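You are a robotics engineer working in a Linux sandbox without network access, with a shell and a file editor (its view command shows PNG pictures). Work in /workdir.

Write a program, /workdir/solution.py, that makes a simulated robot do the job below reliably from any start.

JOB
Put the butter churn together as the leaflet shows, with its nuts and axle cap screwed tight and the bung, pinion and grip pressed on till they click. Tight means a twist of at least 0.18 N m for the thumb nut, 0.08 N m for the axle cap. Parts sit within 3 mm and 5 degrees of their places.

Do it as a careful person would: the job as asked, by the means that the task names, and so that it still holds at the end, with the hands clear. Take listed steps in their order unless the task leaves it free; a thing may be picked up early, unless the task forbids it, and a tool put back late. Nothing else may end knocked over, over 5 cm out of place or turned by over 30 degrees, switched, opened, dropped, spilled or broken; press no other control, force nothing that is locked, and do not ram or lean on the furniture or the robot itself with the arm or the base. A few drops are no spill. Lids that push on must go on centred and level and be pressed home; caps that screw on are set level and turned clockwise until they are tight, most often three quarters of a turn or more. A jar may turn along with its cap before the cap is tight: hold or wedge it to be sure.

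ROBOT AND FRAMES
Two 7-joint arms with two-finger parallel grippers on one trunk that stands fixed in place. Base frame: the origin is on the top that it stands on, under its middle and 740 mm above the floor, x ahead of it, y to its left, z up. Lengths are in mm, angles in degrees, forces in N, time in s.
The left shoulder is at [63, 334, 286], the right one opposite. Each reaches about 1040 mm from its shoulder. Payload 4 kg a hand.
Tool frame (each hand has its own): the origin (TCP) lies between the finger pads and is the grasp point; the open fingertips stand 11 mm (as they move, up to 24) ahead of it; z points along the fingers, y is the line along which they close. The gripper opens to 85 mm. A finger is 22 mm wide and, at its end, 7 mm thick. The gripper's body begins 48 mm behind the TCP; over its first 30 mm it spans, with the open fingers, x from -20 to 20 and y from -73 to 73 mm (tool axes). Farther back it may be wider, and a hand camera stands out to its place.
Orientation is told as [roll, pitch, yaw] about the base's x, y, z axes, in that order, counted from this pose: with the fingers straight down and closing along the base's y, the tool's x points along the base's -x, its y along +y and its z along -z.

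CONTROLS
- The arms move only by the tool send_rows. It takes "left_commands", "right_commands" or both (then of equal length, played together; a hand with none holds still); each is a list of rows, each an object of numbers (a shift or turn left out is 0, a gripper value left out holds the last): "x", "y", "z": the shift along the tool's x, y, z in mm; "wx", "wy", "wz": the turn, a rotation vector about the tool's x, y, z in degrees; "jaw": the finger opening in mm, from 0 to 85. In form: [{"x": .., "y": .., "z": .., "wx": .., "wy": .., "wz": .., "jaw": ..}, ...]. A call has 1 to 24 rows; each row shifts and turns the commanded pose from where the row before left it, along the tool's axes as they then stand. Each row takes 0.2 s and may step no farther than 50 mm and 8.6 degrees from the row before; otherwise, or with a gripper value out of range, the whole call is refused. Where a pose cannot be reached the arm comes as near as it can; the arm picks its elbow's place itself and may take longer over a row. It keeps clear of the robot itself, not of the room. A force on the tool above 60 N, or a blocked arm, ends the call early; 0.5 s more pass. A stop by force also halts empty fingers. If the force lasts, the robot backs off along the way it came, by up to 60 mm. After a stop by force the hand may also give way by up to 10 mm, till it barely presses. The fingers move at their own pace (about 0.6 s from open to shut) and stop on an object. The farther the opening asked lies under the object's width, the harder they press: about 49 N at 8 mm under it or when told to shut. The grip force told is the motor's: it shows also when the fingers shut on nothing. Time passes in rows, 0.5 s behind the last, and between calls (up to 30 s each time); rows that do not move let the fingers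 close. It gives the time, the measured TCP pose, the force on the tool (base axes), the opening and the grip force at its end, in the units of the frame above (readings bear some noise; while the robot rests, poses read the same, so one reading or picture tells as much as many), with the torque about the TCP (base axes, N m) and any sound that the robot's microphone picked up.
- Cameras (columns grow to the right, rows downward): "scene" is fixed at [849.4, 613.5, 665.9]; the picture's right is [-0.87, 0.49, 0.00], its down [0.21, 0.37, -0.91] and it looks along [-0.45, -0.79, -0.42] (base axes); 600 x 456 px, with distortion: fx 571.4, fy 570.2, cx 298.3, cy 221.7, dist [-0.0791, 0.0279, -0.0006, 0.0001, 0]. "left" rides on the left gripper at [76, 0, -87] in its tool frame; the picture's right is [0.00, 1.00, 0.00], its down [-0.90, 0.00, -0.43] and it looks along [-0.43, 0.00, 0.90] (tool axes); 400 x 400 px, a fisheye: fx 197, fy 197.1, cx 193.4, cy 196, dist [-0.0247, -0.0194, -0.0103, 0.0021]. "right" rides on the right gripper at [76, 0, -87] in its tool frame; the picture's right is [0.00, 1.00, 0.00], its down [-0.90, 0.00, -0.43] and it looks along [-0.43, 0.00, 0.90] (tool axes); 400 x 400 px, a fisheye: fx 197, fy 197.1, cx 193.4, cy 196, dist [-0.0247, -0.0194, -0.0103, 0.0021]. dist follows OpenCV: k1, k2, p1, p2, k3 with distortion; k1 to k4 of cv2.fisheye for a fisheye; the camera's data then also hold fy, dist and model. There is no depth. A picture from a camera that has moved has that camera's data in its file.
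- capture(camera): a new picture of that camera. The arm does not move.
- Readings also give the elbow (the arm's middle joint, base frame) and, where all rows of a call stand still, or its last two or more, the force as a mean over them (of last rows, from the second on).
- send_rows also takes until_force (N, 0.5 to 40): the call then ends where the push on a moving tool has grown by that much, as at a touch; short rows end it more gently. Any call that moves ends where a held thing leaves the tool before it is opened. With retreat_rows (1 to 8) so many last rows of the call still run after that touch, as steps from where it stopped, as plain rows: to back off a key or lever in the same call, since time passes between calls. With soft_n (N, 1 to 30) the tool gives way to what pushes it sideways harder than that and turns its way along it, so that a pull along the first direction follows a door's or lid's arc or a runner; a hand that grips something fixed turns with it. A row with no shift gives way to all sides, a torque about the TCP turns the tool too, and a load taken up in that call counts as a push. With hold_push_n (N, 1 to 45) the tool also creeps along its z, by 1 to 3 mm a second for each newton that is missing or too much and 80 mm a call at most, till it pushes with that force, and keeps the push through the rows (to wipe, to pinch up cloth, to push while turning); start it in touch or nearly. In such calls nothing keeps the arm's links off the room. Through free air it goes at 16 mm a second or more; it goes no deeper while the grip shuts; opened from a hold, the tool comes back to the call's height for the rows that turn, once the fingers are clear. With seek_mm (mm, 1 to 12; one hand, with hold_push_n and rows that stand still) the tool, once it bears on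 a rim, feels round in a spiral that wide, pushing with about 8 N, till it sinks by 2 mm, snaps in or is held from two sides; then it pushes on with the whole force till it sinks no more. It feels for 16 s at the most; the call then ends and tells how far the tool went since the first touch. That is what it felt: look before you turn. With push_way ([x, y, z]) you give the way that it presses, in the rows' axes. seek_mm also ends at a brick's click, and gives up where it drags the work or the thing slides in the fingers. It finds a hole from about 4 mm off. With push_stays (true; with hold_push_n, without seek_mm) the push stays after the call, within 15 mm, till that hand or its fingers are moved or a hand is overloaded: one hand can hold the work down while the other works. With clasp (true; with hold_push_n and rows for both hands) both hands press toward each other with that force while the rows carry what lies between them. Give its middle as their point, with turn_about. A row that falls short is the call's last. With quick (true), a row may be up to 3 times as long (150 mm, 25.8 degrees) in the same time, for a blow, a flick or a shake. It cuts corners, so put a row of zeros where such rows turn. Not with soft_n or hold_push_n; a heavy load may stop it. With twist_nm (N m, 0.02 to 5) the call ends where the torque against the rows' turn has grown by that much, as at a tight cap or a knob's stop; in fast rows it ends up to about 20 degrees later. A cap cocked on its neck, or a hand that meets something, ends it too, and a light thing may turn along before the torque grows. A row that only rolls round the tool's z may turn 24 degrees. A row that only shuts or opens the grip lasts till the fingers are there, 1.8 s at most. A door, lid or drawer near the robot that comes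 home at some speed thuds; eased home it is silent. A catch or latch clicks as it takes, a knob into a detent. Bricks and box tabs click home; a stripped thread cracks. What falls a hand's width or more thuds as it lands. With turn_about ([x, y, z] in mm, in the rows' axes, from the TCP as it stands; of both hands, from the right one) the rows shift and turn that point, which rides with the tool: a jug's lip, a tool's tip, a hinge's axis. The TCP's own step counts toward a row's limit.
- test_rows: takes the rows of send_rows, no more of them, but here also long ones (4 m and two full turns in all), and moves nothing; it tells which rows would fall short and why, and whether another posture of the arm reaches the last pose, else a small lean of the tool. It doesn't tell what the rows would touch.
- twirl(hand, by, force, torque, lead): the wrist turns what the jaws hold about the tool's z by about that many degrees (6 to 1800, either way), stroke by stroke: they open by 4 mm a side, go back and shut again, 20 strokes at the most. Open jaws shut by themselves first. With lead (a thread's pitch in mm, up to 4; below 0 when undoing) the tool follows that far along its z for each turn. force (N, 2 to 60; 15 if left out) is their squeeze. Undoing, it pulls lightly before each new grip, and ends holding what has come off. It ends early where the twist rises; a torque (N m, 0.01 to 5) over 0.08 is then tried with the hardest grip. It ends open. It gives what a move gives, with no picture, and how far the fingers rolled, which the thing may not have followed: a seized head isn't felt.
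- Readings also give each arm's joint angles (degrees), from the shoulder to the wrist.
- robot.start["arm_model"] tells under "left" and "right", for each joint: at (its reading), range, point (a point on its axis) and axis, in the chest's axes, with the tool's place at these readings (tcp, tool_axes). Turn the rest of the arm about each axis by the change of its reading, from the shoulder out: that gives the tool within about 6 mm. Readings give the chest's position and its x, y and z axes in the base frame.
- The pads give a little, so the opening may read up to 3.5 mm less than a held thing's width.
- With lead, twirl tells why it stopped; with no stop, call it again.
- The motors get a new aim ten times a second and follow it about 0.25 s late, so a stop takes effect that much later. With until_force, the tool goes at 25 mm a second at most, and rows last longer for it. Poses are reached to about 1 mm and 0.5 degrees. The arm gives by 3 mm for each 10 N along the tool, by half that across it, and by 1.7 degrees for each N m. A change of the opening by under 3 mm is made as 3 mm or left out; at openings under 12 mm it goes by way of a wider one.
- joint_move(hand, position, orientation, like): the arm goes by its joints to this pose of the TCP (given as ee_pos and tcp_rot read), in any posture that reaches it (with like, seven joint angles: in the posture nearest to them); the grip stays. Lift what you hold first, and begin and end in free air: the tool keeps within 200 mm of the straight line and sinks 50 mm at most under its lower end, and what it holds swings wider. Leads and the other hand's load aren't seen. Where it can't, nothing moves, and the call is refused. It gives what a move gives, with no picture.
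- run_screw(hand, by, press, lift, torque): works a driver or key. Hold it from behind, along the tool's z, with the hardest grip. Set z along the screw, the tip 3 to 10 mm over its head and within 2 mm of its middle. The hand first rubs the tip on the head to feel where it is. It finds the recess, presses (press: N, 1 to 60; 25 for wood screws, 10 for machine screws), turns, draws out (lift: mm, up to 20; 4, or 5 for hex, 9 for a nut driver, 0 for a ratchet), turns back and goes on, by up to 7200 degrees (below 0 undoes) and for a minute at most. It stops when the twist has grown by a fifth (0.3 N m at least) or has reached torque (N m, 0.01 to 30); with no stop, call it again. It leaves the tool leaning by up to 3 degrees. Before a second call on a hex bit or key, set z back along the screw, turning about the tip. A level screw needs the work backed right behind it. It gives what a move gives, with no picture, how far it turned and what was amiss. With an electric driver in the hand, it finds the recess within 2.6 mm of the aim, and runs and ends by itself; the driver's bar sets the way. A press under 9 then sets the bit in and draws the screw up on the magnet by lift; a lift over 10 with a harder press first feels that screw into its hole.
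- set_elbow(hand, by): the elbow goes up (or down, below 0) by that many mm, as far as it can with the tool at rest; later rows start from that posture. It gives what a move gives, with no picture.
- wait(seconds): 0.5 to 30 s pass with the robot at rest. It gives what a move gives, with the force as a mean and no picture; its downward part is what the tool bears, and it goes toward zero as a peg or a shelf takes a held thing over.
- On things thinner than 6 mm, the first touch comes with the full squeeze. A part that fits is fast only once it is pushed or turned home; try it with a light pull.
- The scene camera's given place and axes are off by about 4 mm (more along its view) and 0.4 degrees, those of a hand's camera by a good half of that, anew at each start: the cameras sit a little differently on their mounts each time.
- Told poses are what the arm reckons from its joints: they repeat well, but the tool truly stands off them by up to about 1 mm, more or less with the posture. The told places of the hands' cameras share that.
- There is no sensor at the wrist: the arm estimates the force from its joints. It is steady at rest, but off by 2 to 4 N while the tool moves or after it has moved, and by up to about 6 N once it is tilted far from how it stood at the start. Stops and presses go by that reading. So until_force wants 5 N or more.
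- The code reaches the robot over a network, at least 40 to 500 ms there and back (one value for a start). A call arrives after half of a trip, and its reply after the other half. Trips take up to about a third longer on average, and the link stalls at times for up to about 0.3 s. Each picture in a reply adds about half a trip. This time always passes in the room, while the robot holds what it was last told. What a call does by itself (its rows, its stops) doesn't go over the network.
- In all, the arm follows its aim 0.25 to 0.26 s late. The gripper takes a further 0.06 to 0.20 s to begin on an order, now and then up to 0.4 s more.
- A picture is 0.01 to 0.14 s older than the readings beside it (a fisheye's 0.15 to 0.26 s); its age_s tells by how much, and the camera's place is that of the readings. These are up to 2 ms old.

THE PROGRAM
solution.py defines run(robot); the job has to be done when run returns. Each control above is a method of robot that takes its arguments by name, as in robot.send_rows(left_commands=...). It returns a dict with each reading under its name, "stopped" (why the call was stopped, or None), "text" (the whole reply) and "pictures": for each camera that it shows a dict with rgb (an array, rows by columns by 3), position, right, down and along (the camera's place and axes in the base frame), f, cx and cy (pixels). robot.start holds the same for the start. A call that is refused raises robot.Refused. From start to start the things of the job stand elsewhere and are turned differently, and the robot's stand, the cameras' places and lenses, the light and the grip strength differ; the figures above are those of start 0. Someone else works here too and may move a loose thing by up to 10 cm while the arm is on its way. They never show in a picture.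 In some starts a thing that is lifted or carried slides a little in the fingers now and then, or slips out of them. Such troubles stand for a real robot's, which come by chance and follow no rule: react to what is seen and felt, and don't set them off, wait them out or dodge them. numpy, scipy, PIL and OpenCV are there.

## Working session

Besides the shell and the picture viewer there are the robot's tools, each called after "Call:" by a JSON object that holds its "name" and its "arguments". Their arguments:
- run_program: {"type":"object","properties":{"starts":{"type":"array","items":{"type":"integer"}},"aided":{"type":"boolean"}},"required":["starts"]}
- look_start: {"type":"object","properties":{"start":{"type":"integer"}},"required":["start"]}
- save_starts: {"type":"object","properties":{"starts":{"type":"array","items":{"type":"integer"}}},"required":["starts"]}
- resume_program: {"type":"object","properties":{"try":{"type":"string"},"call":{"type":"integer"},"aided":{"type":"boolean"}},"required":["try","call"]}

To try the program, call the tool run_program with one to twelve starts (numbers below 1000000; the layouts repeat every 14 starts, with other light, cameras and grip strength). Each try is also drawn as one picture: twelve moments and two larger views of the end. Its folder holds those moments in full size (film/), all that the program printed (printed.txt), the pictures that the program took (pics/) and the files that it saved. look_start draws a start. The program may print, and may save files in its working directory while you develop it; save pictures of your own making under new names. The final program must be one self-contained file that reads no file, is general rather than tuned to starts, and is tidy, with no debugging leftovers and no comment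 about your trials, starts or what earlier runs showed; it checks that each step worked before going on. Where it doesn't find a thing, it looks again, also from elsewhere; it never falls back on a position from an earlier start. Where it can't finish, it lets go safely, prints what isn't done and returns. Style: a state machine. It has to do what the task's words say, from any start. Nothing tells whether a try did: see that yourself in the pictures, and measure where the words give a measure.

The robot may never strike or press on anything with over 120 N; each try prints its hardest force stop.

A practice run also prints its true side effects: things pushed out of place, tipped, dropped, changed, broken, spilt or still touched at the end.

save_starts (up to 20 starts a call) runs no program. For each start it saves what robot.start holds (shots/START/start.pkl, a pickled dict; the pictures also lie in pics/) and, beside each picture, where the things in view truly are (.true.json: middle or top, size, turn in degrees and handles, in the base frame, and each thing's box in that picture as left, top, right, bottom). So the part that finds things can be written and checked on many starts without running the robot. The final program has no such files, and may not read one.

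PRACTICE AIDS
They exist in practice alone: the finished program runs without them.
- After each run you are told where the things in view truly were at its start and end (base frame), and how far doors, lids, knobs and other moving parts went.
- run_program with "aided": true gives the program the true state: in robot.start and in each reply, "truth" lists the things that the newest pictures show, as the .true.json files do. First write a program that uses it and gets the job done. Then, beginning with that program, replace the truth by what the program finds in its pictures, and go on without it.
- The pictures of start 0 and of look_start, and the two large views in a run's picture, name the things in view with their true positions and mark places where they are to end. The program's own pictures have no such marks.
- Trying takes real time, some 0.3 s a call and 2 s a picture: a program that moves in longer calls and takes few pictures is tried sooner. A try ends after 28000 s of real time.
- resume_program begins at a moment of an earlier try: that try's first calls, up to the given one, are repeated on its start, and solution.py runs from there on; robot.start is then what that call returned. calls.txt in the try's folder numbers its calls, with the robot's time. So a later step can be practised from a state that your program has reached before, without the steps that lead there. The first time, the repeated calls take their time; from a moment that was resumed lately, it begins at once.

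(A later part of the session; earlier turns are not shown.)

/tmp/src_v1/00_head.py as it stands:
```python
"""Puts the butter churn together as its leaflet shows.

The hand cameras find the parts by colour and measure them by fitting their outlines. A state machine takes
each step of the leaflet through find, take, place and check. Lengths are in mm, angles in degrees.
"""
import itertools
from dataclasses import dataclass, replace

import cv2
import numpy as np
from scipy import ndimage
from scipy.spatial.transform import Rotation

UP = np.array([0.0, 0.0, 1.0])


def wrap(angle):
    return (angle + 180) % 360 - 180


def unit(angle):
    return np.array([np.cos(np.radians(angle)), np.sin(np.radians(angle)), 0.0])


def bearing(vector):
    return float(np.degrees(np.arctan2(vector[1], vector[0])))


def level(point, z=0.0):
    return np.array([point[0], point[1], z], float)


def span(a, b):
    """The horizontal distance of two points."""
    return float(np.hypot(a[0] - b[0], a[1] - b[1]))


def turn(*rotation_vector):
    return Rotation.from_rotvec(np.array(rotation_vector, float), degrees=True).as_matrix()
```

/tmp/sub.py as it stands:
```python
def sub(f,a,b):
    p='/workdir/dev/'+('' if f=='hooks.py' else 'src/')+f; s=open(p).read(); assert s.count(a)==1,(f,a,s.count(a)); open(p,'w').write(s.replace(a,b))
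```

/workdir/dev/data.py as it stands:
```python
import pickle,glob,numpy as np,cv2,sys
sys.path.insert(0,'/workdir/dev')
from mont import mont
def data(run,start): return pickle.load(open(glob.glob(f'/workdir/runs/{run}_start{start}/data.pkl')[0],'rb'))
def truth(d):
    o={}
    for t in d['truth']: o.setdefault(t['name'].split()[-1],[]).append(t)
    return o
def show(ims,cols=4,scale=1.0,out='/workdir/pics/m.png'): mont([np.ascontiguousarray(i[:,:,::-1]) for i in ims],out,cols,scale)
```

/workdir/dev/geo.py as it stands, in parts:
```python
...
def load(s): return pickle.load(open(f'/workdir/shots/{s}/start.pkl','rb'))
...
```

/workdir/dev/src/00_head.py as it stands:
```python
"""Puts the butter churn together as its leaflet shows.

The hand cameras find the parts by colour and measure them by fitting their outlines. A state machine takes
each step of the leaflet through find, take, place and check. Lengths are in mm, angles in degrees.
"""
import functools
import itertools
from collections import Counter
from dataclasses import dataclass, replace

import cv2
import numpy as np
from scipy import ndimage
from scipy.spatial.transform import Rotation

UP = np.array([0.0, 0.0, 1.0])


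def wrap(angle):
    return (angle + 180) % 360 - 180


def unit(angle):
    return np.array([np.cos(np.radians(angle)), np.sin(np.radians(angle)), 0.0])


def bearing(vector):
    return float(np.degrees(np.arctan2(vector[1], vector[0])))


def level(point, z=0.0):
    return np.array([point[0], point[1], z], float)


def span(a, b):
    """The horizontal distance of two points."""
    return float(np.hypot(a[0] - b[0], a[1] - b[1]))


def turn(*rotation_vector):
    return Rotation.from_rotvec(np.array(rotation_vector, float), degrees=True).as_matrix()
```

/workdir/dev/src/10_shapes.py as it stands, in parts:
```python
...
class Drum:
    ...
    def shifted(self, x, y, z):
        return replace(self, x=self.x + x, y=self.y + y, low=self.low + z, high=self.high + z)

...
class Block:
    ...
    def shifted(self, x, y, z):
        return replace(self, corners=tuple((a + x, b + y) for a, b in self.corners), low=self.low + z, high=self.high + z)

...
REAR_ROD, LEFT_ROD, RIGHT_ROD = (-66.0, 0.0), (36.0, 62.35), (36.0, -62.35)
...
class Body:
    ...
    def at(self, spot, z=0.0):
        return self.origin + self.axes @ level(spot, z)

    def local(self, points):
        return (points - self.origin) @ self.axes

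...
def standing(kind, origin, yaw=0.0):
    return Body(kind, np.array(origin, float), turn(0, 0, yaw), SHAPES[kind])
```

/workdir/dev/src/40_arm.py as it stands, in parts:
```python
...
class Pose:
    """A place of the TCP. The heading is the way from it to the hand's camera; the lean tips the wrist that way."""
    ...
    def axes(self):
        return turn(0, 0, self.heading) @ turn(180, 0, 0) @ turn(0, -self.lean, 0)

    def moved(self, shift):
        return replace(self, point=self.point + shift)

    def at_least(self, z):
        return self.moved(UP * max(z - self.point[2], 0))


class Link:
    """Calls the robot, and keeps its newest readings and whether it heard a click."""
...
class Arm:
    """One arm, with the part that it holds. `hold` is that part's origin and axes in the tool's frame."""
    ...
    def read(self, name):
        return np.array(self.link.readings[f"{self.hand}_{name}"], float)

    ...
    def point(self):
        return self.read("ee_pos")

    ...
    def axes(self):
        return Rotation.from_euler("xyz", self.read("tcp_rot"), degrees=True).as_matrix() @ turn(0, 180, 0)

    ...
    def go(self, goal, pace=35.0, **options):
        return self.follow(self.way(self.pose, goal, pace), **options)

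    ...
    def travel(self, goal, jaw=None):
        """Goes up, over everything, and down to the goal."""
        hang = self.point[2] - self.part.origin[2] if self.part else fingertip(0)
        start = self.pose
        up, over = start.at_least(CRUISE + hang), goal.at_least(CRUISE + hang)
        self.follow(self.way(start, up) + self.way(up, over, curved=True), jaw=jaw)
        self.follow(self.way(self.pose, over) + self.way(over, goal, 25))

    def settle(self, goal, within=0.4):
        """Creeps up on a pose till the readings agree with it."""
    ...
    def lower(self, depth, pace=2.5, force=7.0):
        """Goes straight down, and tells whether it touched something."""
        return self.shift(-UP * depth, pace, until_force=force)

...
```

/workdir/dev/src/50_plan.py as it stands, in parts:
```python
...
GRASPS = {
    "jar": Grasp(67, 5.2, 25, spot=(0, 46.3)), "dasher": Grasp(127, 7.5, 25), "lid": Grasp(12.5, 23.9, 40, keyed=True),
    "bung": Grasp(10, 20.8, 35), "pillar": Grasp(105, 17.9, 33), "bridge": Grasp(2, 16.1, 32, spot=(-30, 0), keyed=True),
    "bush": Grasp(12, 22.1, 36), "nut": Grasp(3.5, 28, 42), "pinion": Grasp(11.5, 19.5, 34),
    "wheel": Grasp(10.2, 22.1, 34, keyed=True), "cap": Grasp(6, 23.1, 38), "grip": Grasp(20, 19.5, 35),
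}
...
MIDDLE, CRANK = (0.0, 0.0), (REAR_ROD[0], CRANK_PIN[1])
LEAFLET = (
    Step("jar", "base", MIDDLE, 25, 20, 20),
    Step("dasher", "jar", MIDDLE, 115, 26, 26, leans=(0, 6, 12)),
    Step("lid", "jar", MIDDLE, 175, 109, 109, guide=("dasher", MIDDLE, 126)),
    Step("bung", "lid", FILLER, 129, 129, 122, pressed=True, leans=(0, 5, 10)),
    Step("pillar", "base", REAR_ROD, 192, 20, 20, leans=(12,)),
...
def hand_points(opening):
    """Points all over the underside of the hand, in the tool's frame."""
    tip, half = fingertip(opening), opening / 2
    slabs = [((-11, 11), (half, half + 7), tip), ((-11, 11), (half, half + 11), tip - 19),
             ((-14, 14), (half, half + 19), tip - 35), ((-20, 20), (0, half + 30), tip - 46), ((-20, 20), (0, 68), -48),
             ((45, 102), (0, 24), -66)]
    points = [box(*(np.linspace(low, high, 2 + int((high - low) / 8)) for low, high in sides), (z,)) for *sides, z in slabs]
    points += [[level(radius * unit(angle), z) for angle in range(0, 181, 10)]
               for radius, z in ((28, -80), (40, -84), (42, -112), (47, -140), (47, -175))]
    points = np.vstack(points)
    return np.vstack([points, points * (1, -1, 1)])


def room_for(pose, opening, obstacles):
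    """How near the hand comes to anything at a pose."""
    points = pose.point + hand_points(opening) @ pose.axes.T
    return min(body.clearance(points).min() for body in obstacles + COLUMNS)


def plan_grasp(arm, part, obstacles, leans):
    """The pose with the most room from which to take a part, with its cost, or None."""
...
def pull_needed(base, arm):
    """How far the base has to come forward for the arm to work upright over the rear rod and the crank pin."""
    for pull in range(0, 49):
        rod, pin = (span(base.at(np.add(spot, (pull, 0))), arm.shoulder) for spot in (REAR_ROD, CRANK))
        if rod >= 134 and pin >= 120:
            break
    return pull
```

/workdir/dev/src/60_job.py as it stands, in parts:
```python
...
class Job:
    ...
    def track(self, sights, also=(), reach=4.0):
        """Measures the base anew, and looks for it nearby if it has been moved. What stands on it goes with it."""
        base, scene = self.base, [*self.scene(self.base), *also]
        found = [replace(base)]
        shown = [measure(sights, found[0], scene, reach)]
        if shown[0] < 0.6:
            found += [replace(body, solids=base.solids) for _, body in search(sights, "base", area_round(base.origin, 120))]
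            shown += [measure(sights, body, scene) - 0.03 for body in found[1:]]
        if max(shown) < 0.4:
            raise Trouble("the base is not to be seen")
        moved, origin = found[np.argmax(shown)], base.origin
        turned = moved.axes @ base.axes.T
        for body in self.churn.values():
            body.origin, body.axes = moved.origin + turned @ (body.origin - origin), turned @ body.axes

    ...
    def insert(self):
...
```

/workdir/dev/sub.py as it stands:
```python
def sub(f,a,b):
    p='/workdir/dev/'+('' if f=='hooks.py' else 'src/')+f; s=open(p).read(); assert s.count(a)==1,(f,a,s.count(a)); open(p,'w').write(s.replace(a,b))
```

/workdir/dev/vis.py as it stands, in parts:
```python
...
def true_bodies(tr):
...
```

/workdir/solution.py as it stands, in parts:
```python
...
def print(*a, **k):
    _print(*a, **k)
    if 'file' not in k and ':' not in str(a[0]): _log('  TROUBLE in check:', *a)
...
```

View /workdir/pics/m.png

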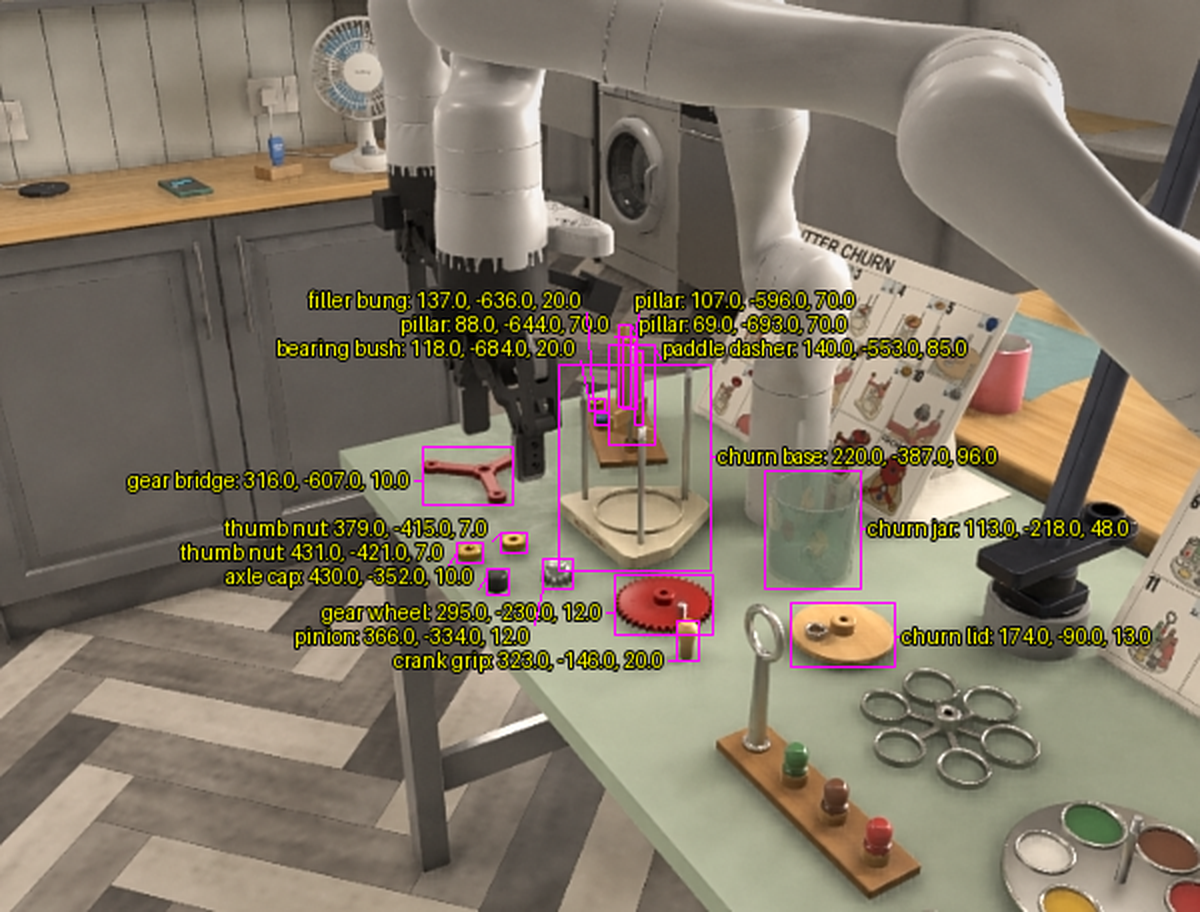

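```bash
cd /workdir && cat dev/build.py && cat > dev/probe_tail.py <<'EOF'


def run(robot):
    link = Link(robot); arm = Arm(link, 'right'); left = Arm(link, 'left')
    t = [t for t in robot.start['truth'] if t['name'] == 'churn base'][0]
    yaw = t['yaw'] - 90
    base = standing('base', level(t['centre']) + 10 * unit(yaw), yaw)
    rod = base.at(RIGHT_ROD)
    left.travel(Pose(np.array([330.0, 130.0, 330.0]), -35))
    out = -65
    for theta in (180, 160, 135, 115, 90, 60, 40):
        heading = out + 180 - theta
        res = []
        for r in (66, 62, 58, 54, 50, 46, 42, 38):
            p = rod + r * unit(out)
            top = Pose(level(p, 163 - 30), heading)
            if r == 66:
                arm.travel(top.at_least(240), jaw=40)
            arm.go(top.at_least(185 if r == 66 or theta < 120 else 0), 25)
            arm.settle(top.at_least(185 if theta < 120 else 0), 0.5)
            hit = arm.lower(arm.point[2] - (30 if r > 44 else 52), 5, 7)
            q = (level(rod, 163) - arm.point) @ arm.axes
            res.append((r, hit, q.round(1).tolist(), arm.read('ft_force').tolist()))
            arm.go(top.at_least(185 if theta < 120 else 0), 25)
        print('theta', theta)
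        for x in res: print('   ', x)
EOF
cat dev/src/00_head.py dev/src/10_shapes.py dev/src/20_sight.py dev/src/30_search.py dev/src/40_arm.py dev/probe_tail.py > solution.py; python3 -c "import ast;ast.parse(open('/workdir/solution.py').read())"
```

```text
import glob,sys,re
src='\n\n'.join(open(f).read().rstrip('\n')+'\n' for f in sorted(glob.glob('/workdir/dev/src/*.py')))
if 'final' not in sys.argv:
    job=open('/workdir/dev/src/60_job.py').read()
    names=set(re.findall(r'    def (\w+)\(self\):',job))-{'run','step','base','look_round','heading'}
    states=sorted(n for n in names if re.search(r'self\.'+n+r'\b(?!\()',job) and not re.search(r'@property\n    def '+n+r'\(',job))
    src+=f'\n\nSTATES = {states}\n'+open('/workdir/dev/hooks.py').read()
    for a in sys.argv[1:]: src+='\n'+open(a).read()
open('/workdir/solution.py','w').write(src)
compile(src,'solution.py','exec'); print(len(src.splitlines()),'lines', states if 'final' not in sys.argv else '')
```

Call:
{"name": "run_program", "arguments": {"starts": [0], "aided": true}}

```text
start 0: the program ran to its end; ended at 533 s after 306 calls; force stops 0; side effects: none; picture: runs/021_start0/film.png
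truly, at the start (base frame, mm): churn base middle [220.0, -387.0, 96.0], turned 91.0 degrees; churn jar middle [113.0, -218.0, 48.0], turned 88.0 degrees; paddle dasher middle [140.0, -553.0, 85.0], turned 114.0 degrees; churn lid middle [174.0, -90.0, 13.0], turned 79.0 degrees; pillar middle [69.0, -693.0, 70.0], turned 69.0 degrees; pillar middle [88.0, -644.0, 70.0], turned 69.0 degrees; pillar middle [107.0, -596.0, 70.0], turned 69.0 degrees; gear bridge middle [316.0, -607.0, 10.0], turned 108.0 degrees; bearing bush middle [118.0, -684.0, 20.0], turned 69.0 degrees; gear wheel middle [295.0, -230.0, 12.0], turned 90.0 degrees; filler bung middle [137.0, -636.0, 20.0], turned 69.0 degrees; thumb nut middle [431.0, -421.0, 7.0], turned 75.0 degrees; thumb nut middle [379.0, -415.0, 7.0], turned 68.0 degrees; pinion middle [366.0, -334.0, 12.0], turned 91.0 degrees; axle cap middle [430.0, -352.0, 10.0], turned 119.0 degrees; crank grip middle [323.0, -146.0, 20.0], turned 58.0 degrees
truly, at the end (base frame, mm): churn base middle [220.0, -387.0, 96.0], turned 91.0 degrees; churn jar middle [113.0, -218.0, 48.0], turned 88.0 degrees; paddle dasher middle [140.0, -553.0, 85.0], turned 114.0 degrees; churn lid middle [174.0, -90.0, 13.0], turned 79.0 degrees; pillar middle [69.0, -693.0, 70.0], turned 69.0 degrees; pillar middle [88.0, -644.0, 70.0], turned 69.0 degrees; pillar middle [107.0, -596.0, 70.0], turned 69.0 degrees; gear bridge middle [316.0, -607.0, 10.0], turned 108.0 degrees; bearing bush middle [118.0, -684.0, 20.0], turned 69.0 degrees; gear wheel middle [295.0, -230.0, 12.0], turned 90.0 degrees; filler bung middle [137.0, -636.0, 20.0], turned 69.0 degrees; thumb nut middle [431.0, -421.0, 7.0], turned 75.0 degrees; thumb nut middle [379.0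, -415.0, 7.0], turned 68.0 degrees; pinion middle [366.0, -334.0, 12.0], turned 91.0 degrees; axle cap middle [430.0, -352.0, 10.0], turned 119.0 degrees; crank grip middle [323.0, -146.0, 20.0], turned 58.0 degrees
], [0.2, 0.5, -0.4])
    (46, True, [-42.6, -16.5, -82.1], [0.4, 1.8, -0.2])
    (42, True, [-39.6, -14.3, -82.1], [0.7, 0.6, 0.3])
    (38, True, [-36.4, -13.6, -82.1], [1.1, -0.5, 1.3])
theta 135
    (66, False, [-46.0, -47.5, -133.2], [0.3, 0.9, -0.2])
    (62, False, [-43.9, -43.7, -133.3], [1.6, 0.6, -0.4])
    (58, False, [-40.8, -40.2, -133.4], [-0.1, 0.7, -0.4])
    (54, False, [-39.3, -38.0, -132.7], [0.5, -1.1, 1.7])
    (50, True, [-35.4, -35.8, -120.4], [1.8, 1.4, 0.2])
    (46, True, [-31.6, -32.6, -120.4], [0.1, 1.2, 0.8])
    (42, False, [-29.3, -30.4, -111.6], [0.4, 1.0, 0.4])
    (38, True, [-28.2, -27.5, -105.7], [1.7, 0.3, 2.9])
theta 115
    (66, False, [-26.4, -60.1, -134.0], [0.2, 0.1, -0.9])
    (62, False, [-25.4, -56.1, -131.1], [0.7, 0.8, 0.8])
    (58, True, [-23.4, -53.0, -126.5], [-1.2, -0.2, 1.2])
    (54, True, [-23.3, -50.0, -126.3], [-0.1, 1.1, 0.9])
    (50, True, [-21.5, -44.8, -120.2], [0.9, -1.5, 0.1])
    (46, True, [-18.4, -42.0, -120.5], [0.6, 2.2, 1.4])
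    (42, False, [-17.7, -37.7, -110.3], [-0.7, 1.4, -0.3])
    (38, True, [-16.3, -35.4, -103.4], [0.4, -1.5, -1.1])
theta 90
    (66, True, [-0.7, -67.7, -63.1], [0.9, -1.9, -0.7])
    (62, True, [-0.1, -63.0, -49.0], [0.2, 0.7, -0.9])
    (58, True, [0.0, -58.7, -40.4], [0.1, 0.4, 0.2])
    (54, True, [0.2, -54.0, -23.8], [-0.4, -0.2, -0.2])
    (50, True, [-0.1, -50.1, -20.9], [0.5, -0.2, 0.5])
    (46, True, [-0.5, -46.5, -19.0], [-0.8, -0.3, 0.5])
    (42, True, [0.0, -42.9, -17.0], [-0.1, 0.7, -0.3])
    (38, True, [-0.2, -38.7, -15.0], [0.4, -0.8, 1.0])
theta 60
    (66, False, [34.2, -55.9, -133.4], [-0.3, 0.6, 0.3])
    (62, False, [31.5, -52.9, -133.5], [1.0, 0.1, 0.3])
    (58, False, [29.8, -50.5, -134.7], [-0.9, 0.5, 0.4])
    (54, False, [27.4, -46.0, -132.6], [-0.5, 0.8, 0.5])
    (50, True, [25.0, -43.6, -120.4], [0.9, 0.9, 1.1])
    (46, True, [23.4, -39.4, -120.3], [-0.8, -0.2, 3.4])
    (42, False, [20.5, -35.5, -110.8], [-0.3, 0.9, -0.1])
    (38, False, [20.3, -35.1, -109.9], [2.6, -1.2, 2.1])
theta 40
    (66, False, [49.7, -42.6, -133.7], [-0.2, 0.5, 0.0])
    (62, False, [47.7, -39.4, -134.1], [0.0, 1.2, -1.3])
    (58, False, [44.1, -37.0, -133.8], [0.2, 1.5, 0.8])
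    (54, False, [41.0, -35.5, -131.3], [1.2, 1.5, 0.7])
    (50, False, [38.0, -31.6, -135.0], [-0.2, 1.3, -0.4])
    (46, False, [35.9, -29.6, -134.1], [0.8, 0.2, 0.2])
    (42, False, [31.9, -27.1, -110.6], [0.1, 0.2, 1.3])
    (38, True, [29.5, -24.8, -102.4], [-0.2, 0.8, 0.7])
```

```bash
cd /workdir && head -20 runs/021_start0/printed.txt
```

```text
theta 180
    (66, False, [-66.4, 0.7, -133.2], [0.5, 1.0, -0.5])
    (62, False, [-61.4, 0.4, -133.2], [0.1, 0.8, -0.2])
    (58, False, [-57.5, 0.1, -133.2], [-0.3, 0.0, 0.2])
    (54, True, [-54.4, 0.1, -81.9], [0.4, 0.4, 0.1])
    (50, True, [-50.2, 0.3, -82.0], [0.2, -0.1, -0.6])
    (46, True, [-45.3, -0.3, -82.1], [-0.1, 1.0, 0.0])
    (42, True, [-43.0, 0.3, -82.0], [0.9, 1.1, 0.4])
    (38, True, [-38.3, 0.9, -81.9], [-1.1, 0.9, 0.7])
theta 160
    (66, False, [-62.4, -23.2, -132.4], [0.0, 0.5, 0.0])
    (62, False, [-57.5, -21.7, -133.0], [-0.6, 0.3, -0.4])
    (58, True, [-55.2, -19.9, -96.4], [-0.5, 0.3, 0.0])
    (54, True, [-52.0, -18.9, -82.0], [0.7, 0.3, 1.1])
    (50, True, [-46.9, -17.0, -82.2], [0.2, 0.5, -0.4])
    (46, True, [-42.6, -16.5, -82.1], [0.4, 1.8, -0.2])
    (42, True, [-39.6, -14.3, -82.1], [0.7, 0.6, 0.3])
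    (38, True, [-36.4, -13.6, -82.1], [1.1, -0.5, 1.3])
theta 135
    (66, False, [-46.0, -47.5, -133.2], [0.3, 0.9, -0.2])
```

```bash
cd /workdir && ls shots | head -30; ls dev; cat dev/vis.py | head -60; for s in 16 20 22 26; do dev/S 020_start$s | grep -A8 '^pull_base' | grep -E 'fit|TROUBLE' ; echo; done
```

```text
0
1
10
11
12
13
2
3
4
5
6
7
8
9
D
L
LL
S
build.py
data.py
geo.py
hooks.py
kin.py
lib0.py
lib1.py
mont.py
probe_tail.py
src
sub.py
sum.py
tune.py
vis.py
import glob,sys,pickle
sys.path.insert(0,'/workdir/dev')
from data import data,truth,show
for _f in sorted(glob.glob('/workdir/dev/src/[0-3]*.py')): exec(compile(open(_f).read(),_f,'exec'))
np.set_printoptions(precision=2,suppress=True,linewidth=200)
def sight(d,mount): return Sight(d['pic'],d['pos'],d['rot'],d['w'],mount)
NAMES=['axle cap', 'bearing bush', 'churn base', 'churn jar', 'churn lid', 'crank grip', 'filler bung', 'gear bridge', 'gear wheel', 'paddle dasher', 'pillar', 'pinion', 'thumb nut']
OFF={'base':10,'bridge':15}
def true_bodies(tr):
    out=[]
    for t in tr:
        if t['name'] not in NAMES: continue
        k=t['name'].split()[-1]; a=t['yaw']-90
        out.append(standing(k,level(t['centre'],t['foot_top_z'][0])+OFF.get(k,0)*unit(a),a))
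    ps=sorted([b for b in out if b.kind=='pillar' and 5<b.origin[2]<15],key=lambda b:b.origin[1])
    if len(ps)==3:
        r=standing('rack',[0,0,0],ps[0].yaw); r.origin=level(np.mean([p.origin for p in ps],0))-r.axes@level(RACK_PILLARS[1]); out.append(r)
    return out
def overlay(s,bodies,scene=None,half=None,size=500,centre=None,mask=True,dots=True):
    pts=[Edges(s,b,scene if scene is not None else bodies,4) for b in bodies]
    px=np.vstack([e.pixels for e in pts])
    if centre is None: centre=(px.min(0)+px.max(0))/2 if len(px) else np.array([200,200])
    if half is None: half=max((px.max(0)-px.min(0)).max()/2+10,20) if len(px) else 200
    k=size/(2*half); M=np.array([[k,0,size/2-k*centre[0]],[0,k,size/2-k*centre[1]]])
    im=cv2.warpAffine(s.picture['rgb'],M,(size,size),flags=cv2.INTER_CUBIC)
    if mask:
        m=cv2.warpAffine(s.clear,M,(size,size))>0.5; c,_=cv2.findContours(m.astype(np.uint8),cv2.RETR_LIST,cv2.CHAIN_APPROX_NONE); cv2.drawContours(im,c,-1,(255,0,255),1)
    if dots:
        for p in px@M[:,:2].T+M[:,2]: cv2.circle(im,(int(p[0]*16),int(p[1]*16)),20,(0,255,255),-1,cv2.LINE_AA,4)
    return im
def label(im,t): cv2.putText(im,str(t),(3,14),0,0.5,(255,255,0),1); return im
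 fit 0.84/748 moved [-0. 0.2 0.] base [219.9 -395. 0.] y0.2 ERR [-0.1 -0. 0.] dy0.2
 fit 0.83/683 moved [-0.5 -0.2 0.] base [247.3 -396.4 0.] y3.0 ERR [0.3 0.1 0.] dy0.0

 fit 0.81/732 moved [-0. 0.1 0.] base [213. -385.7 0.] y4.4 ERR [0. 0.6 0.] dy0.4
 fit 0.85/655 moved [-0.1 -3.5 0.] base [253.9 -375.7 0.] y-5.2 ERR [-0.1 0.1 0.] dy-0.2

 fit 0.79/732 moved [-0.4 0.1 0.] base [219.3 -345.6 0.] y-0.1 ERR [-0.7 -0.6 0.] dy-0.1
 fit 0.80/666 moved [0.5 1.2 0.] base [262.6 -352. 0.] y8.0 ERR [-0.3 -0.4 0.] dy0.0

 fit 0.77/721 moved [-0.4 0.1 0.] base [218.8 -395.1 0.] y0.0 ERR [-1.2 -0.1 0.] dy0.0
 fit 0.78/650 moved [0.2 -1.5 0.] base [249.8 -389. 0.] y-7.5 ERR [-1.1 0.4 0.] dy0.5
```

```bash
cd /workdir && python3 - <<'EOF'
import sys; sys.path.insert(0,'/workdir/dev')
from sub import sub
sub('50_plan.py','''             ((45, 102), (0, 24), -66)]''','''             ((45, 102), (0, 24), -66), ((-54, 0), (0, 22), -81), ((-30, 0), (0, 54), -125), ((0, 90), (0, 46), -148)]''')
sub('50_plan.py','''for radius, z in ((28, -80), (40, -84), (42, -112), (47, -140), (47, -175))]''','''for radius, z in ((28, -78), (37, -100), (49, -119), (49, -145), (49, -175))]''')
sub('60_job.py','''        turned = moved.axes @ base.axes.T
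''','''        turned = turn(0, 0, moved.yaw - base.yaw)
''')
EOF
ls shots/0 shots/0/pics 2>/dev/null; python3 -c "
import json
t=json.load(open('/workdir/shots/0/pics/000_scene.true.json')); print(type(t)); print(t[0] if isinstance(t,list) else list(t.items())[0])"; grep -h -A0 "truly, at the start" -r runs/*/printed.txt | head -1
```

```text
shots/0:
pics
start.pkl

shots/0/pics:
000_left.json
000_left.png
000_left.true.json
000_right.json
000_right.png
000_right.true.json
000_scene.json
000_scene.png
000_scene.true.json
<class 'dict'>
('time_s', 0.0)
```

```bash
cd /workdir && cat > dev/plansim.py <<'EOF'
import json,glob,sys
exec(open('/workdir/dev/vis.py').read())
for _f in sorted(glob.glob('/workdir/dev/src/[45]*.py')): exec(compile(open(_f).read(),_f,'exec'))
def layout(n):
    things={}
    for f in glob.glob(f'/workdir/shots/{n}/pics/*.true.json'):
        d=json.load(open(f))
        for t in [v for v in d.values() if isinstance(v,list)][0]:
            things[(t['name'],tuple(t['centre']))]=t
    return true_bodies(things.values())
class L: readings={}
if __name__=='__main__':
  right,left=Arm(L,'right'),Arm(L,'left')
  for n in range(14):
    out=[]
    for dy in (-8,0,8):
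        bs=layout(n); base=[b for b in bs if b.kind=='base'][0]; loose=[b for b in bs if b is not base]
        pull=pull_needed(base,right)
        if pull>2: base=standing('base',base.at((pull+2,0)),base.yaw+dy)
        elif dy: continue
        msg=[]
        for st in LEAFLET:
            arm=left if st.kind=='jar' else right
            parts=[p for p in loose if p.kind==st.kind]
            if not parts: msg.append('no '+st.kind); continue
            plans=[(plan_grasp(arm,p,[b for b in loose if b is not p]+[base],st.leans),p) for p in parts]
            plans=[(a[0],a[1],p) for a,p in plans if a]
            if plans:
                c,pose,p=min(plans,key=lambda e:e[0]); room=room_for(pose,GRASPS[p.kind].opening,[b for b in loose if b is not p]+[base])
                if room<8: msg.append(f'{p.kind} room {room:.0f}')
            else:
                p=parts[0]; a=plan_grasp(arm,p,[b for b in loose if b is not p]+[base],(0,8,14,20,26,32))
                msg.append(f'{p.kind} ASIDE lean {a[1].lean} room {room_for(a[1],GRASPS[p.kind].opening,[b for b in loose if b is not p]+[base]):.0f}' if a else f'{p.kind} NONE {base.local(p.origin).round()}')
            loose.remove(p)
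            base.solids+=tuple(s.shifted(*st.spot,st.home) for s in p.solids) if st.onto=='base' or st.spot==MIDDLE else ()
        out.append(f'[{dy}] '+'; '.join(msg))
    print(n,'n',len(bs),'pull',pull,' | '.join(out))
EOF
python3 dev/plansim.py
```

```text
0 n 17 pull 17 [-8] bung room 5 | [0] bung room 5 | [8] bung room 5; wheel room 8
1 n 17 pull 28 [-8] bung room 4; nut room 7 | [0] bung room 4; nut ASIDE lean 8 room 13 | [8] bung room 4; nut ASIDE lean 8 room 12; wheel room 6
2 n 17 pull 24 [-8] bung room 4; pinion ASIDE lean 14 room 19; wheel ASIDE lean 8 room 26 | [0] bung room 4; pinion room 6; wheel ASIDE lean 8 room 16 | [8] bung room 4; pinion room 8; wheel ASIDE lean 8 room 9
3 n 17 pull 11 [-8] bung room 4; pinion ASIDE lean 20 room 11 | [0] bung room 4; pinion ASIDE lean 14 room 10 | [8] bung room 4; pinion ASIDE lean 14 room 21
4 n 17 pull 27 [-8] bung room 4; wheel ASIDE lean 8 room 17 | [0] bung room 4; wheel ASIDE lean 8 room 11 | [8] bung room 4; wheel ASIDE lean 8 room 6
5 n 17 pull 24 [-8] bung room 4; nut NONE [74. 50.  0.] | [0] bung room 4; nut NONE [80. 39.  0.] | [8] bung room 4; nut ASIDE lean 20 room 4
6 n 17 pull 34 [-8] bung room 4 | [0] bung room 4; wheel room 8 | [8] bung room 4; wheel room 4
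7 n 17 pull 25 [-8] bung room 4 | [0] bung room 4; wheel room 6 | [8] bung room 4; wheel ASIDE lean 14 room 13
8 n 17 pull 40 [-8] bung room 4; nut NONE [65. 68.  0.] | [0] bung room 4; nut NONE [74. 58.  0.] | [8] bung room 4; nut NONE [81. 47.  0.]
9 n 17 pull 24 [-8] bung room 4; nut room 4; pinion NONE [76. 76.  0.] | [0] bung room 4; nut room 4; pinion ASIDE lean 14 room 7 | [8] bung room 4; nut room 4; pinion ASIDE lean 14 room 12
10 n 17 pull 5 [-8] bung room 4 | [0] bung room 4 | [8] bung room 4; wheel room 7
11 n 17 pull 14 [-8] bung room 4 | [0] bung room 4 | [8] bung room 4; nut room 7
12 n 17 pull 24 [-8] bung room 4; pinion ASIDE lean 14 room 12; wheel ASIDE lean 14 room 24; cap room 4 | [0] bung room 4; nut room 4; pinion ASIDE lean 14 room 15; wheel ASIDE lean 14 room 14; cap room 4 | [8] bung room 4; nut ASIDE lean 14 room 12; pinion room 6; wheel ASIDE lean 14 room 6; cap ASIDE lean 8 room 12
13 n 17 pull 22 [-8] bung room 4; pinion ASIDE lean 8 room 12 | [0] bung room 4 | [8] bung room 4
```

```bash
cd /workdir && dev/D 020_start20 '^take jar' '^recover' 210 | head -40
```

```text
take jar t=114.5
 . 121.4 24 [97.9 -200.2 245.4] h-128.3 l-0.1 F[-0.5 0.2 0.6] w24.8
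 . 123.2 4 [80.2 -206.5 239.7] h-157.7 l-0.1 F[-0.4 0.4 0.2] w24.8
 . 124.7 2 [80.2 -206.5 240.] h-157.5 l-0.1 F[-0.3 0.4 0.2] w24.8
 . 125.9 1 [80.2 -206.5 239.9] h-157.5 l-0.1 F[-0.4 0.4 0.2] w24.8
 look #11 
 search jar [1.46@80,-207]
 fit 0.49/268 moved [0.1 -0.1 0.] jar [80.1 -206.7 0.] y0.0 ERR [0.1 0.3 0.]
 . 128.9 12 [96.2 -203.7 239.3] h-129.2 l-0.1 F[-1.6 0.7 0.2] w24.8 left hand out of reach, approached as far as the arm can: row 6 (row 6: the arm would meet the other arm; short by 4.0 mm and 7.0 degrees)
 . 130.2 12 [96.6 -203.8 239.7] h-129.3 l0.0 F[-1.4 0.7 0.3] w24.8 left hand out of reach, approached as far as the arm can: row 1 (row 1: the arm would meet the other arm; short by 4.0 mm and 7.0 degrees)
 . 131.5 1 [96.6 -203.8 239.7] h-129.3 l-0.1 F[-1.4 0.7 0.3] w24.8
 look #12 
 search jar [1.49@80,-207]
 fit 0.50/248 moved [-0. -0.1 0.] jar [79.3 -206.8 0.] y0.0 ERR [-0.7 0.2 0.]
 fit 0.48/516 moved [0.5 -0. 0.] jar [79.8 -206.8 0.] y0.0 ERR [-0.2 0.2 0.]
 . 133.6 7 [96.6 -203.8 239.7] h-129.3 l-0.1 F[-1.4 0.6 0.3] w24.8 left hand out of reach, approached as far as the arm can: row 1 (row 1: the arm would meet the other arm; short by 15.0 mm and 7.0 degrees)
 . 134.8 7 [96.6 -203.8 239.7] h-129.3 l-0.1 F[-1.5 0.7 0.3] w24.8 left hand out of reach, approached as far as the arm can: row 1 (row 1: the arm would meet the other arm; short by 15.0 mm and 7.0 degrees)
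 . 136.0 7 [96.6 -203.8 239.7] h-129.3 l-0.1 F[-1.5 0.7 0.4] w24.8 left hand out of reach, approached as far as the arm can: row 1 (row 1: the arm would meet the other arm; short by 15.0 mm and 7.0 degrees)
 . 137.2 7 [96.6 -203.8 239.7] h-129.3 l-0.1 F[-1.5 0.7 0.3] w24.8 left hand out of reach, approached as far as the arm can: row 1 (row 1: the arm would meet the other arm; short by 15.0 mm and 7.0 degrees)
 . 138.5 7 [96.6 -203.8 239.7] h-129.3 l-0.1 F[-1.5 0.6 0.3] w24.8 left hand out of reach, approached as far as the arm can: row 1 (row 1: the arm would meet the other arm; short by 15.0 mm and 7.0 degrees)
 . 139.7 7 [96.6 -203.8 239.7] h-129.3 l-0.1 F[-1.5 0.6 0.3] w24.8 left hand out of reach, approached as far as the arm can: row 1 (row 1: the arm would meet the other arm; short by 15.0 mm and 7.0 degrees)
 . 141.0 7 [96.6 -203.8 239.7] h-129.3 l-0.1 F[-1.5 0.6 0.4] w24.8 left hand out of reach, approached as far as the arm can: row 1 (row 1: the arm would meet the other arm; short by 15.0 mm and 7.0 degrees)
 TROUBLE in take: the left hand does not get to [125. -197. 136.]
recover jar t=141.0
take jar t=176.9
 . 181.6 18 [82.3 -206.7 238.6] h-157.8 l0.2 F[0. 0.2 0.] w24.8
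 . 183.0 2 [79.4 -206.8 240.9] h-157.6 l0.0 F[1.3 0.1 -0.4] w24.8
 . 184.2 1 [79.5 -206.8 240.7] h-157.6 l0.0 F[1.3 0.2 -0.4] w24.8
 look #15 
 search jar [1.50@81,-207]
 fit 0.51/266 moved [0.1 0. 0.] jar [79.9 -206.7 0.] y0.0 ERR [-0.1 0.3 0.]
 . 186.9 12 [93.7 -204. 240.8] h-133.6 l0.2 F[-0.2 -0.2 0.7] w24.8 left hand out of reach, approached as far as the arm can: row 5 (row 5: the arm would meet the other arm; short by 3.0 mm and 5.0 degrees)
 . 188.2 13 [93.6 -204. 240.8] h-133.5 l0.0 F[-0.7 0. 0.6] w24.8 left hand out of reach, approached as far as the arm can: row 1 (row 1: the arm would meet the other arm; short by 4.0 mm and 7.0 degrees)
 . 189.4 1 [93.6 -204. 240.8] h-133.5 l0.0 F[-0.7 0. 0.7] w24.8
 look #16 
 search jar [1.53@80,-207]
 fit 0.51/248 moved [-0. -0.1 0.] jar [79.1 -206.8 0.] y0.0 ERR [-0.9 0.2 0.]
 fit 0.49/514 moved [-0.1 0.1 0.] jar [79.5 -206.8 0.] y0.0 ERR [-0.5 0.2 0.]
 . 191.5 8 [93.6 -204. 240.8] h-133.5 l0.0 F[-0.6 0.1 0.6] w24.8 left hand out of reach, approached as far as the arm can: row 1 (row 1: the arm would meet the other arm; short by 14.0 mm and 7.0 degrees)
 . 192.7 8 [93.6 -204. 240.8] h-133.5 l0.0 F[-0.6 0. 0.6] w24.8 left hand out of reach, approached as far as the arm can: row 1 (row 1: the arm would meet the other arm; short by 14.0 mm and 7.0 degrees)
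```

```bash
cd /workdir && dev/D 020_start17 '^aim dasher' '^regrip' 200 | head -60; echo ------; dev/D 020_start18 '^aim dasher' '^recover' 200 | head -50
```

```text
aim dasher t=164.2
 . 165.0 1 [248.5 -391.6 289.5] h-4.9 l0.0 F[0.6 -1.8 -0.8] w7.6
 look #19 dasher [248.5 -392.1 136.5] y87.4 ERR [-7.5 0.9 0.5]
 fit 0.78/380 moved [-0.2 0.1 0.] base [248.6 -390.8 0.] y-4.8 ERR [-0.4 0. 0.] dy0.2
 fit 0.41/49 moved [0.1 -0. 0.1] dasher [248.6 -392.1 128.1] y87.4 ERR [-7.4 0.9 -7.9]
 . 165.9 1 [248.5 -391.6 286.] h-4.9 l0.0 F[-0.3 -1.5 -1.4] w7.6
 . 166.7 1 [249. -390.7 285.6] h-4.9 l-0.2 F[0.9 -0.8 -1.5] w7.6
 . 167.5 1 [248.9 -390.6 285.5] h-4.9 l-0.2 F[0.7 -0.7 -1.3] w7.6
 . 168.3 1 [249.1 -390.6 285.2] h-4.4 l0.5 F[-0.8 -1.2 -1.] w7.6
 . 169.0 1 [248.5 -391.4 285.3] h-5.0 l0.0 F[0.4 -0.6 -1.5] w7.6
 . 169.8 1 [248.5 -391.4 285.3] h-5.0 l0.0 F[0.4 -0.5 -1.5] w7.6
 . 170.6 1 [248.5 -391.5 285.] h-4.4 l-0.1 F[0. 0.2 -2.2] w7.6
 . 171.4 1 [249. -390.6 286.] h-5.0 l-0.1 F[0.2 -0.9 -2.7] w7.6
insert dasher t=171.4
 . 172.1 1 [248.7 -391.5 285.9] h-5.0 l0.0 F[-0.4 0. -1.] w7.6
 . 172.9 1 [248.1 -390.2 285.5] h-4.4 l0.1 F[0.1 -0.1 -1.] w7.6
 . 173.7 1 [248.5 -391.6 286.4] h-5.0 l-0.1 F[-0.8 -0.3 -3.6] w7.6
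 . 174.4 1 [248.6 -390.7 286.1] h-4.9 l0.1 F[-1.1 -0.8 -1.3] w7.6
 . 179.8 24 uf: 7.0 [248.7 -390.7 228.3] h-4.9 l0.1 F[0.6 -1.5 -0.7] w7.6
 . 183.7 18 uf: 7.0 [248.9 -391.3 195.] h-4.9 l0.1 F[0.1 -1.5 -0.2] w7.6 @ 17 
 . 185.3 5 push: 8 [249. -391.2 195.] h-5.0 l0.0 F[-1.2 -1.3 7.5] w7.6
 . 186.4 5 uf: 7.0 [249.7 -390.9 194.7] h-4.9 l-0.3 F[-0.4 -1. -1.3] w7.6 @ 3 
 . 187.2 1 [248.9 -390.7 194.9] h-4.9 l0.2 F[-0.8 -1.5 -0.6] w7.6
 look #20 dasher [248.4 -390.9 33.5] y87.4 ERR [-6.6 1.1 -7.5] TILT 2
 fit 0.37/48 moved [1.1 -0.1 0.] dasher [249.5 -391. 33.5] y87.4 ERR [-5.5 1. -7.5] TILT 2
 . 188.4 5 uf: 7.0 [249.4 -390.8 194.4] h-4.9 l0.2 F[0.3 -0.6 -2.2] w7.6 @ 3 
 . 206.8 5 push: 8, seek_mm: 1.5 [251. -390.6 178.] h-3.9 l0.0 F[-1.5 -3.3 8.7] w7.6 the right tool went since the first touch: [0.9, 0.2, -0.5]
release dasher t=206.8
 . 208.2 1 [251. -390.6 178.] h-3.9 l0.0 F[0.3 -2.6 -0.2] w24.3
 . 209.8 5 [250. -390.3 238.] h-4.9 l0.0 F[-1.8 0. -3.3] w24.3
check dasher t=209.8
 . 211.8 7 [248.9 -390.5 239.1] h37.3 l-0.1 F[0.7 -0.8 -2.4] w60.4
 . 212.7 2 [249.4 -390.6 240.] h37.1 l-0.1 F[0.4 0.1 -1.2] w60.4
 . 213.5 1 [248.7 -391.6 239.9] h37.1 l-0.1 F[-0.3 0.4 -1.7] w60.4
 look #21 
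 . 217.4 16 [249. -391.3 240.] h-73.0 l0.0 F[2. 0.2 -1.3] w60.4
 . 218.3 2 [249. -391.2 239.9] h-72.8 l0.0 F[2.1 0.3 -1.3] w60.4
 . 219.1 1 [249. -391.2 240.] h-72.8 l0.0 F[2.1 0.3 -1.3] w60.4
 look #22 
 fit 0.70/996 moved [0.1 0.2 0.] base [248.7 -390.7 0.] y-4.7 ERR [-0.3 0.2 0.] dy0.3
 fit 0.37/89 moved [0. -0.8 0.] dasher [250.3 -397.6 26.] y-4.8 ERR [-3.7 -6.6 3.] TILT 4
 TROUBLE in check: the dasher is not right yet (0.0 mm high, 7.0 mm aside, 0.0 degrees askew)
regrip dasher t=219.1
------
aim dasher t=176.8
 . 177.6 1 [245.4 -391.9 288.6] h1.9 l0.1 F[1.8 -0.9 -1.] w8.0
 look #19 dasher [245.5 -391.6 136.6] y93.2 ERR [5.5 0.4 -0.4]
 fit 0.76/389 moved [0.2 0. 0.] base [245.3 -390.2 0.] y2.1 ERR [0.4 -0.6 0.] dy0.1
 fit 0.46/44 moved [-1.1 -0. 0.] dasher [244.4 -391.7 136.6] y93.2 ERR [4.4 0.3 -0.4]
 . 178.8 2 [246.7 -390.4 276.3] h1.9 l0.1 F[1.8 -2.5 -0.3] w8.0
 . 179.6 1 [246.8 -390.4 275.8] h2.4 l0.5 F[1.6 -2. 0.] w8.0
 . 180.5 1 [247.6 -391.3 275.5] h2.4 l0.1 F[-0.3 -1. -1.4] w8.0
 . 181.3 1 [247. -390.6 276.7] h1.9 l0.0 F[1.8 -2. -2.] w8.0
 . 182.1 1 [246.4 -391.4 276.1] h1.9 l0.1 F[2.1 -3.1 -2.2] w8.0
 . 182.9 1 [247.1 -390.5 276.] h2.4 l0.5 F[1.3 -1.1 -0.4] w8.0
 . 183.8 1 [246.9 -391.8 275.6] h2.4 l-0.3 F[1.8 -0.7 -1.1] w8.0
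 . 184.6 1 [247.4 -390.5 276.2] h1.9 l0.0 F[0.2 -1.7 0.7] w8.0
insert dasher t=184.6
 . 185.4 1 [247. -390.8 275.7] h1.9 l0.0 F[0.7 -0.9 0.4] w8.0
 . 190.8 24 uf: 7.0 [246.8 -391.1 216.1] h1.9 l0.1 F[0.6 -2.3 0.8] w8.0
 . 193.7 17 uf: 7.0 [246.7 -391.3 194.] h1.9 l0.0 F[0.9 0.8 1.8] w8.0 @ 12 
 . 195.3 5 push: 8 [247.1 -391.3 194.] h1.9 l0.2 F[0.5 0.9 7.2] w8.0
 . 196.6 9 uf: 7.0 [247.2 -391.4 193.9] h1.9 l0.0 F[0.9 -0.4 1.] w7.6 @ 3 
 . 197.4 1 [246.5 -390.8 193.7] h1.9 l0.0 F[0.9 -1.1 -0.3] w7.6
 look #20 dasher [245.8 -390.8 41.7] y93.2 ERR [6.8 0.2 0.7] TILT 1
 fit 0.57/44 moved [-0.5 -0. 0.] dasher [245.3 -390.8 41.7] y93.2 ERR [6.3 0.2 0.7] TILT 1
 . 198.7 8 uf: 7.0 [246.7 -391.1 193.7] h1.9 l0.1 F[0.9 0. -0.3] w7.6 @ 3 
 . 216.0 5 push: 8, seek_mm: 1.5 [247. -389.8 193.4] h3.2 l0.1 F[1. 0.7 7.5] w7.6 the right tool went since the first touch: [0.0, 1.2, -0.5]
 . 217.2 8 uf: 7.0 [246.3 -390.3 193.2] h2.2 l0.1 F[1.7 -1.3 0.2] w7.6 @ 3 
 . 234.4 5 push: 8, seek_mm: 2.5 [245.4 -388.8 192.5] h2.0 l0.1 F[0. -0.3 7.7] w7.6 the right tool went since the first touch: [-0.3, 0.8, -0.7]
 . 235.7 8 uf: 7.0 [245.9 -389.2 192.4] h1.9 l0.0 F[-0.2 -1.5 -0.5] w7.6 @ 3 
 . 252.7 5 push: 8, seek_mm: 4 [245.2 -388.9 191.7] h1.0 l0.0 F[2.2 -0.6 6.9] w7.6 the right tool went since the first touch: [-0.3, -0.3, -0.6]
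 . 253.8 8 uf: 7.0 [244.7 -388.8 191.6] h1.7 l0.1 F[1. 0. -0.8] w7.6 @ 2 
 TROUBLE in insert: the dasher stays 14 mm too high
recover dasher t=253.8
aim dasher t=257.0
 . 257.9 1 [244. -388.8 289.2] h2.2 l0.1 F[1. -1.2 -1.8] w7.6
 look #21 dasher [242.5 -388.3 137.2] y93.5 ERR [5.5 0.7 -1.8] TILT 1
 fit 0.71/418 moved [0.4 -0.2 0.] base [245.8 -390.4 0.] y2.3 ERR [0.8 -0.7 0.] dy0.3
 fit 0.44/41 moved [-1.1 -0. 0.] dasher [241.4 -388.4 137.2] y93.5 ERR [4.4 0.6 -1.8] TILT 1
 . 259.2 2 [248.8 -391.2 276.1] h2.2 l0.1 F[0.8 -0.9 0.9] w7.6
insert dasher t=259.2
 . 264.6 24 uf: 7.0 [248.4 -391.2 215.9] h2.2 l0.1 F[0.4 -1.2 0.5] w7.6
 . 269.0 17 uf: 7.0 [249. -390.9 175.9] h2.2 l0.2 F[0.9 -1.2 0.5] w7.6 @ 17 
release dasher t=269.0
 . 270.0 1 [249. -390.9 175.8] h2.2 l0.3 F[1. -1.5 0.5] w24.9
 . 271.6 5 [248.5 -391.1 239.8] h2.2 l0.2 F[0.7 -0.3 -1.2] w24.9
check dasher t=271.6
 . 273.4 6 [245.7 -391. 239.4] h37.1 l-0.1 F[1.5 -0.9 -0.4] w59.7
 . 274.4 2 [247.3 -391.1 240.6] h36.4 l-0.1 F[1.5 -0.4 0.5] w59.7
 . 275.3 1 [247.3 -391.1 240.6] h36.4 l-0.1 F[1.5 -0.4 0.5] w59.7
 look #22 
 . 279.3 16 [245.7 -391.5 240.] h-73.4 l-0.3 F[1.4 0.7 0.] w59.7
 . 280.3 2 [246. -391.2 239.9] h-72.9 l0.2 F[1.8 -0.8 -0.1] w59.7
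```

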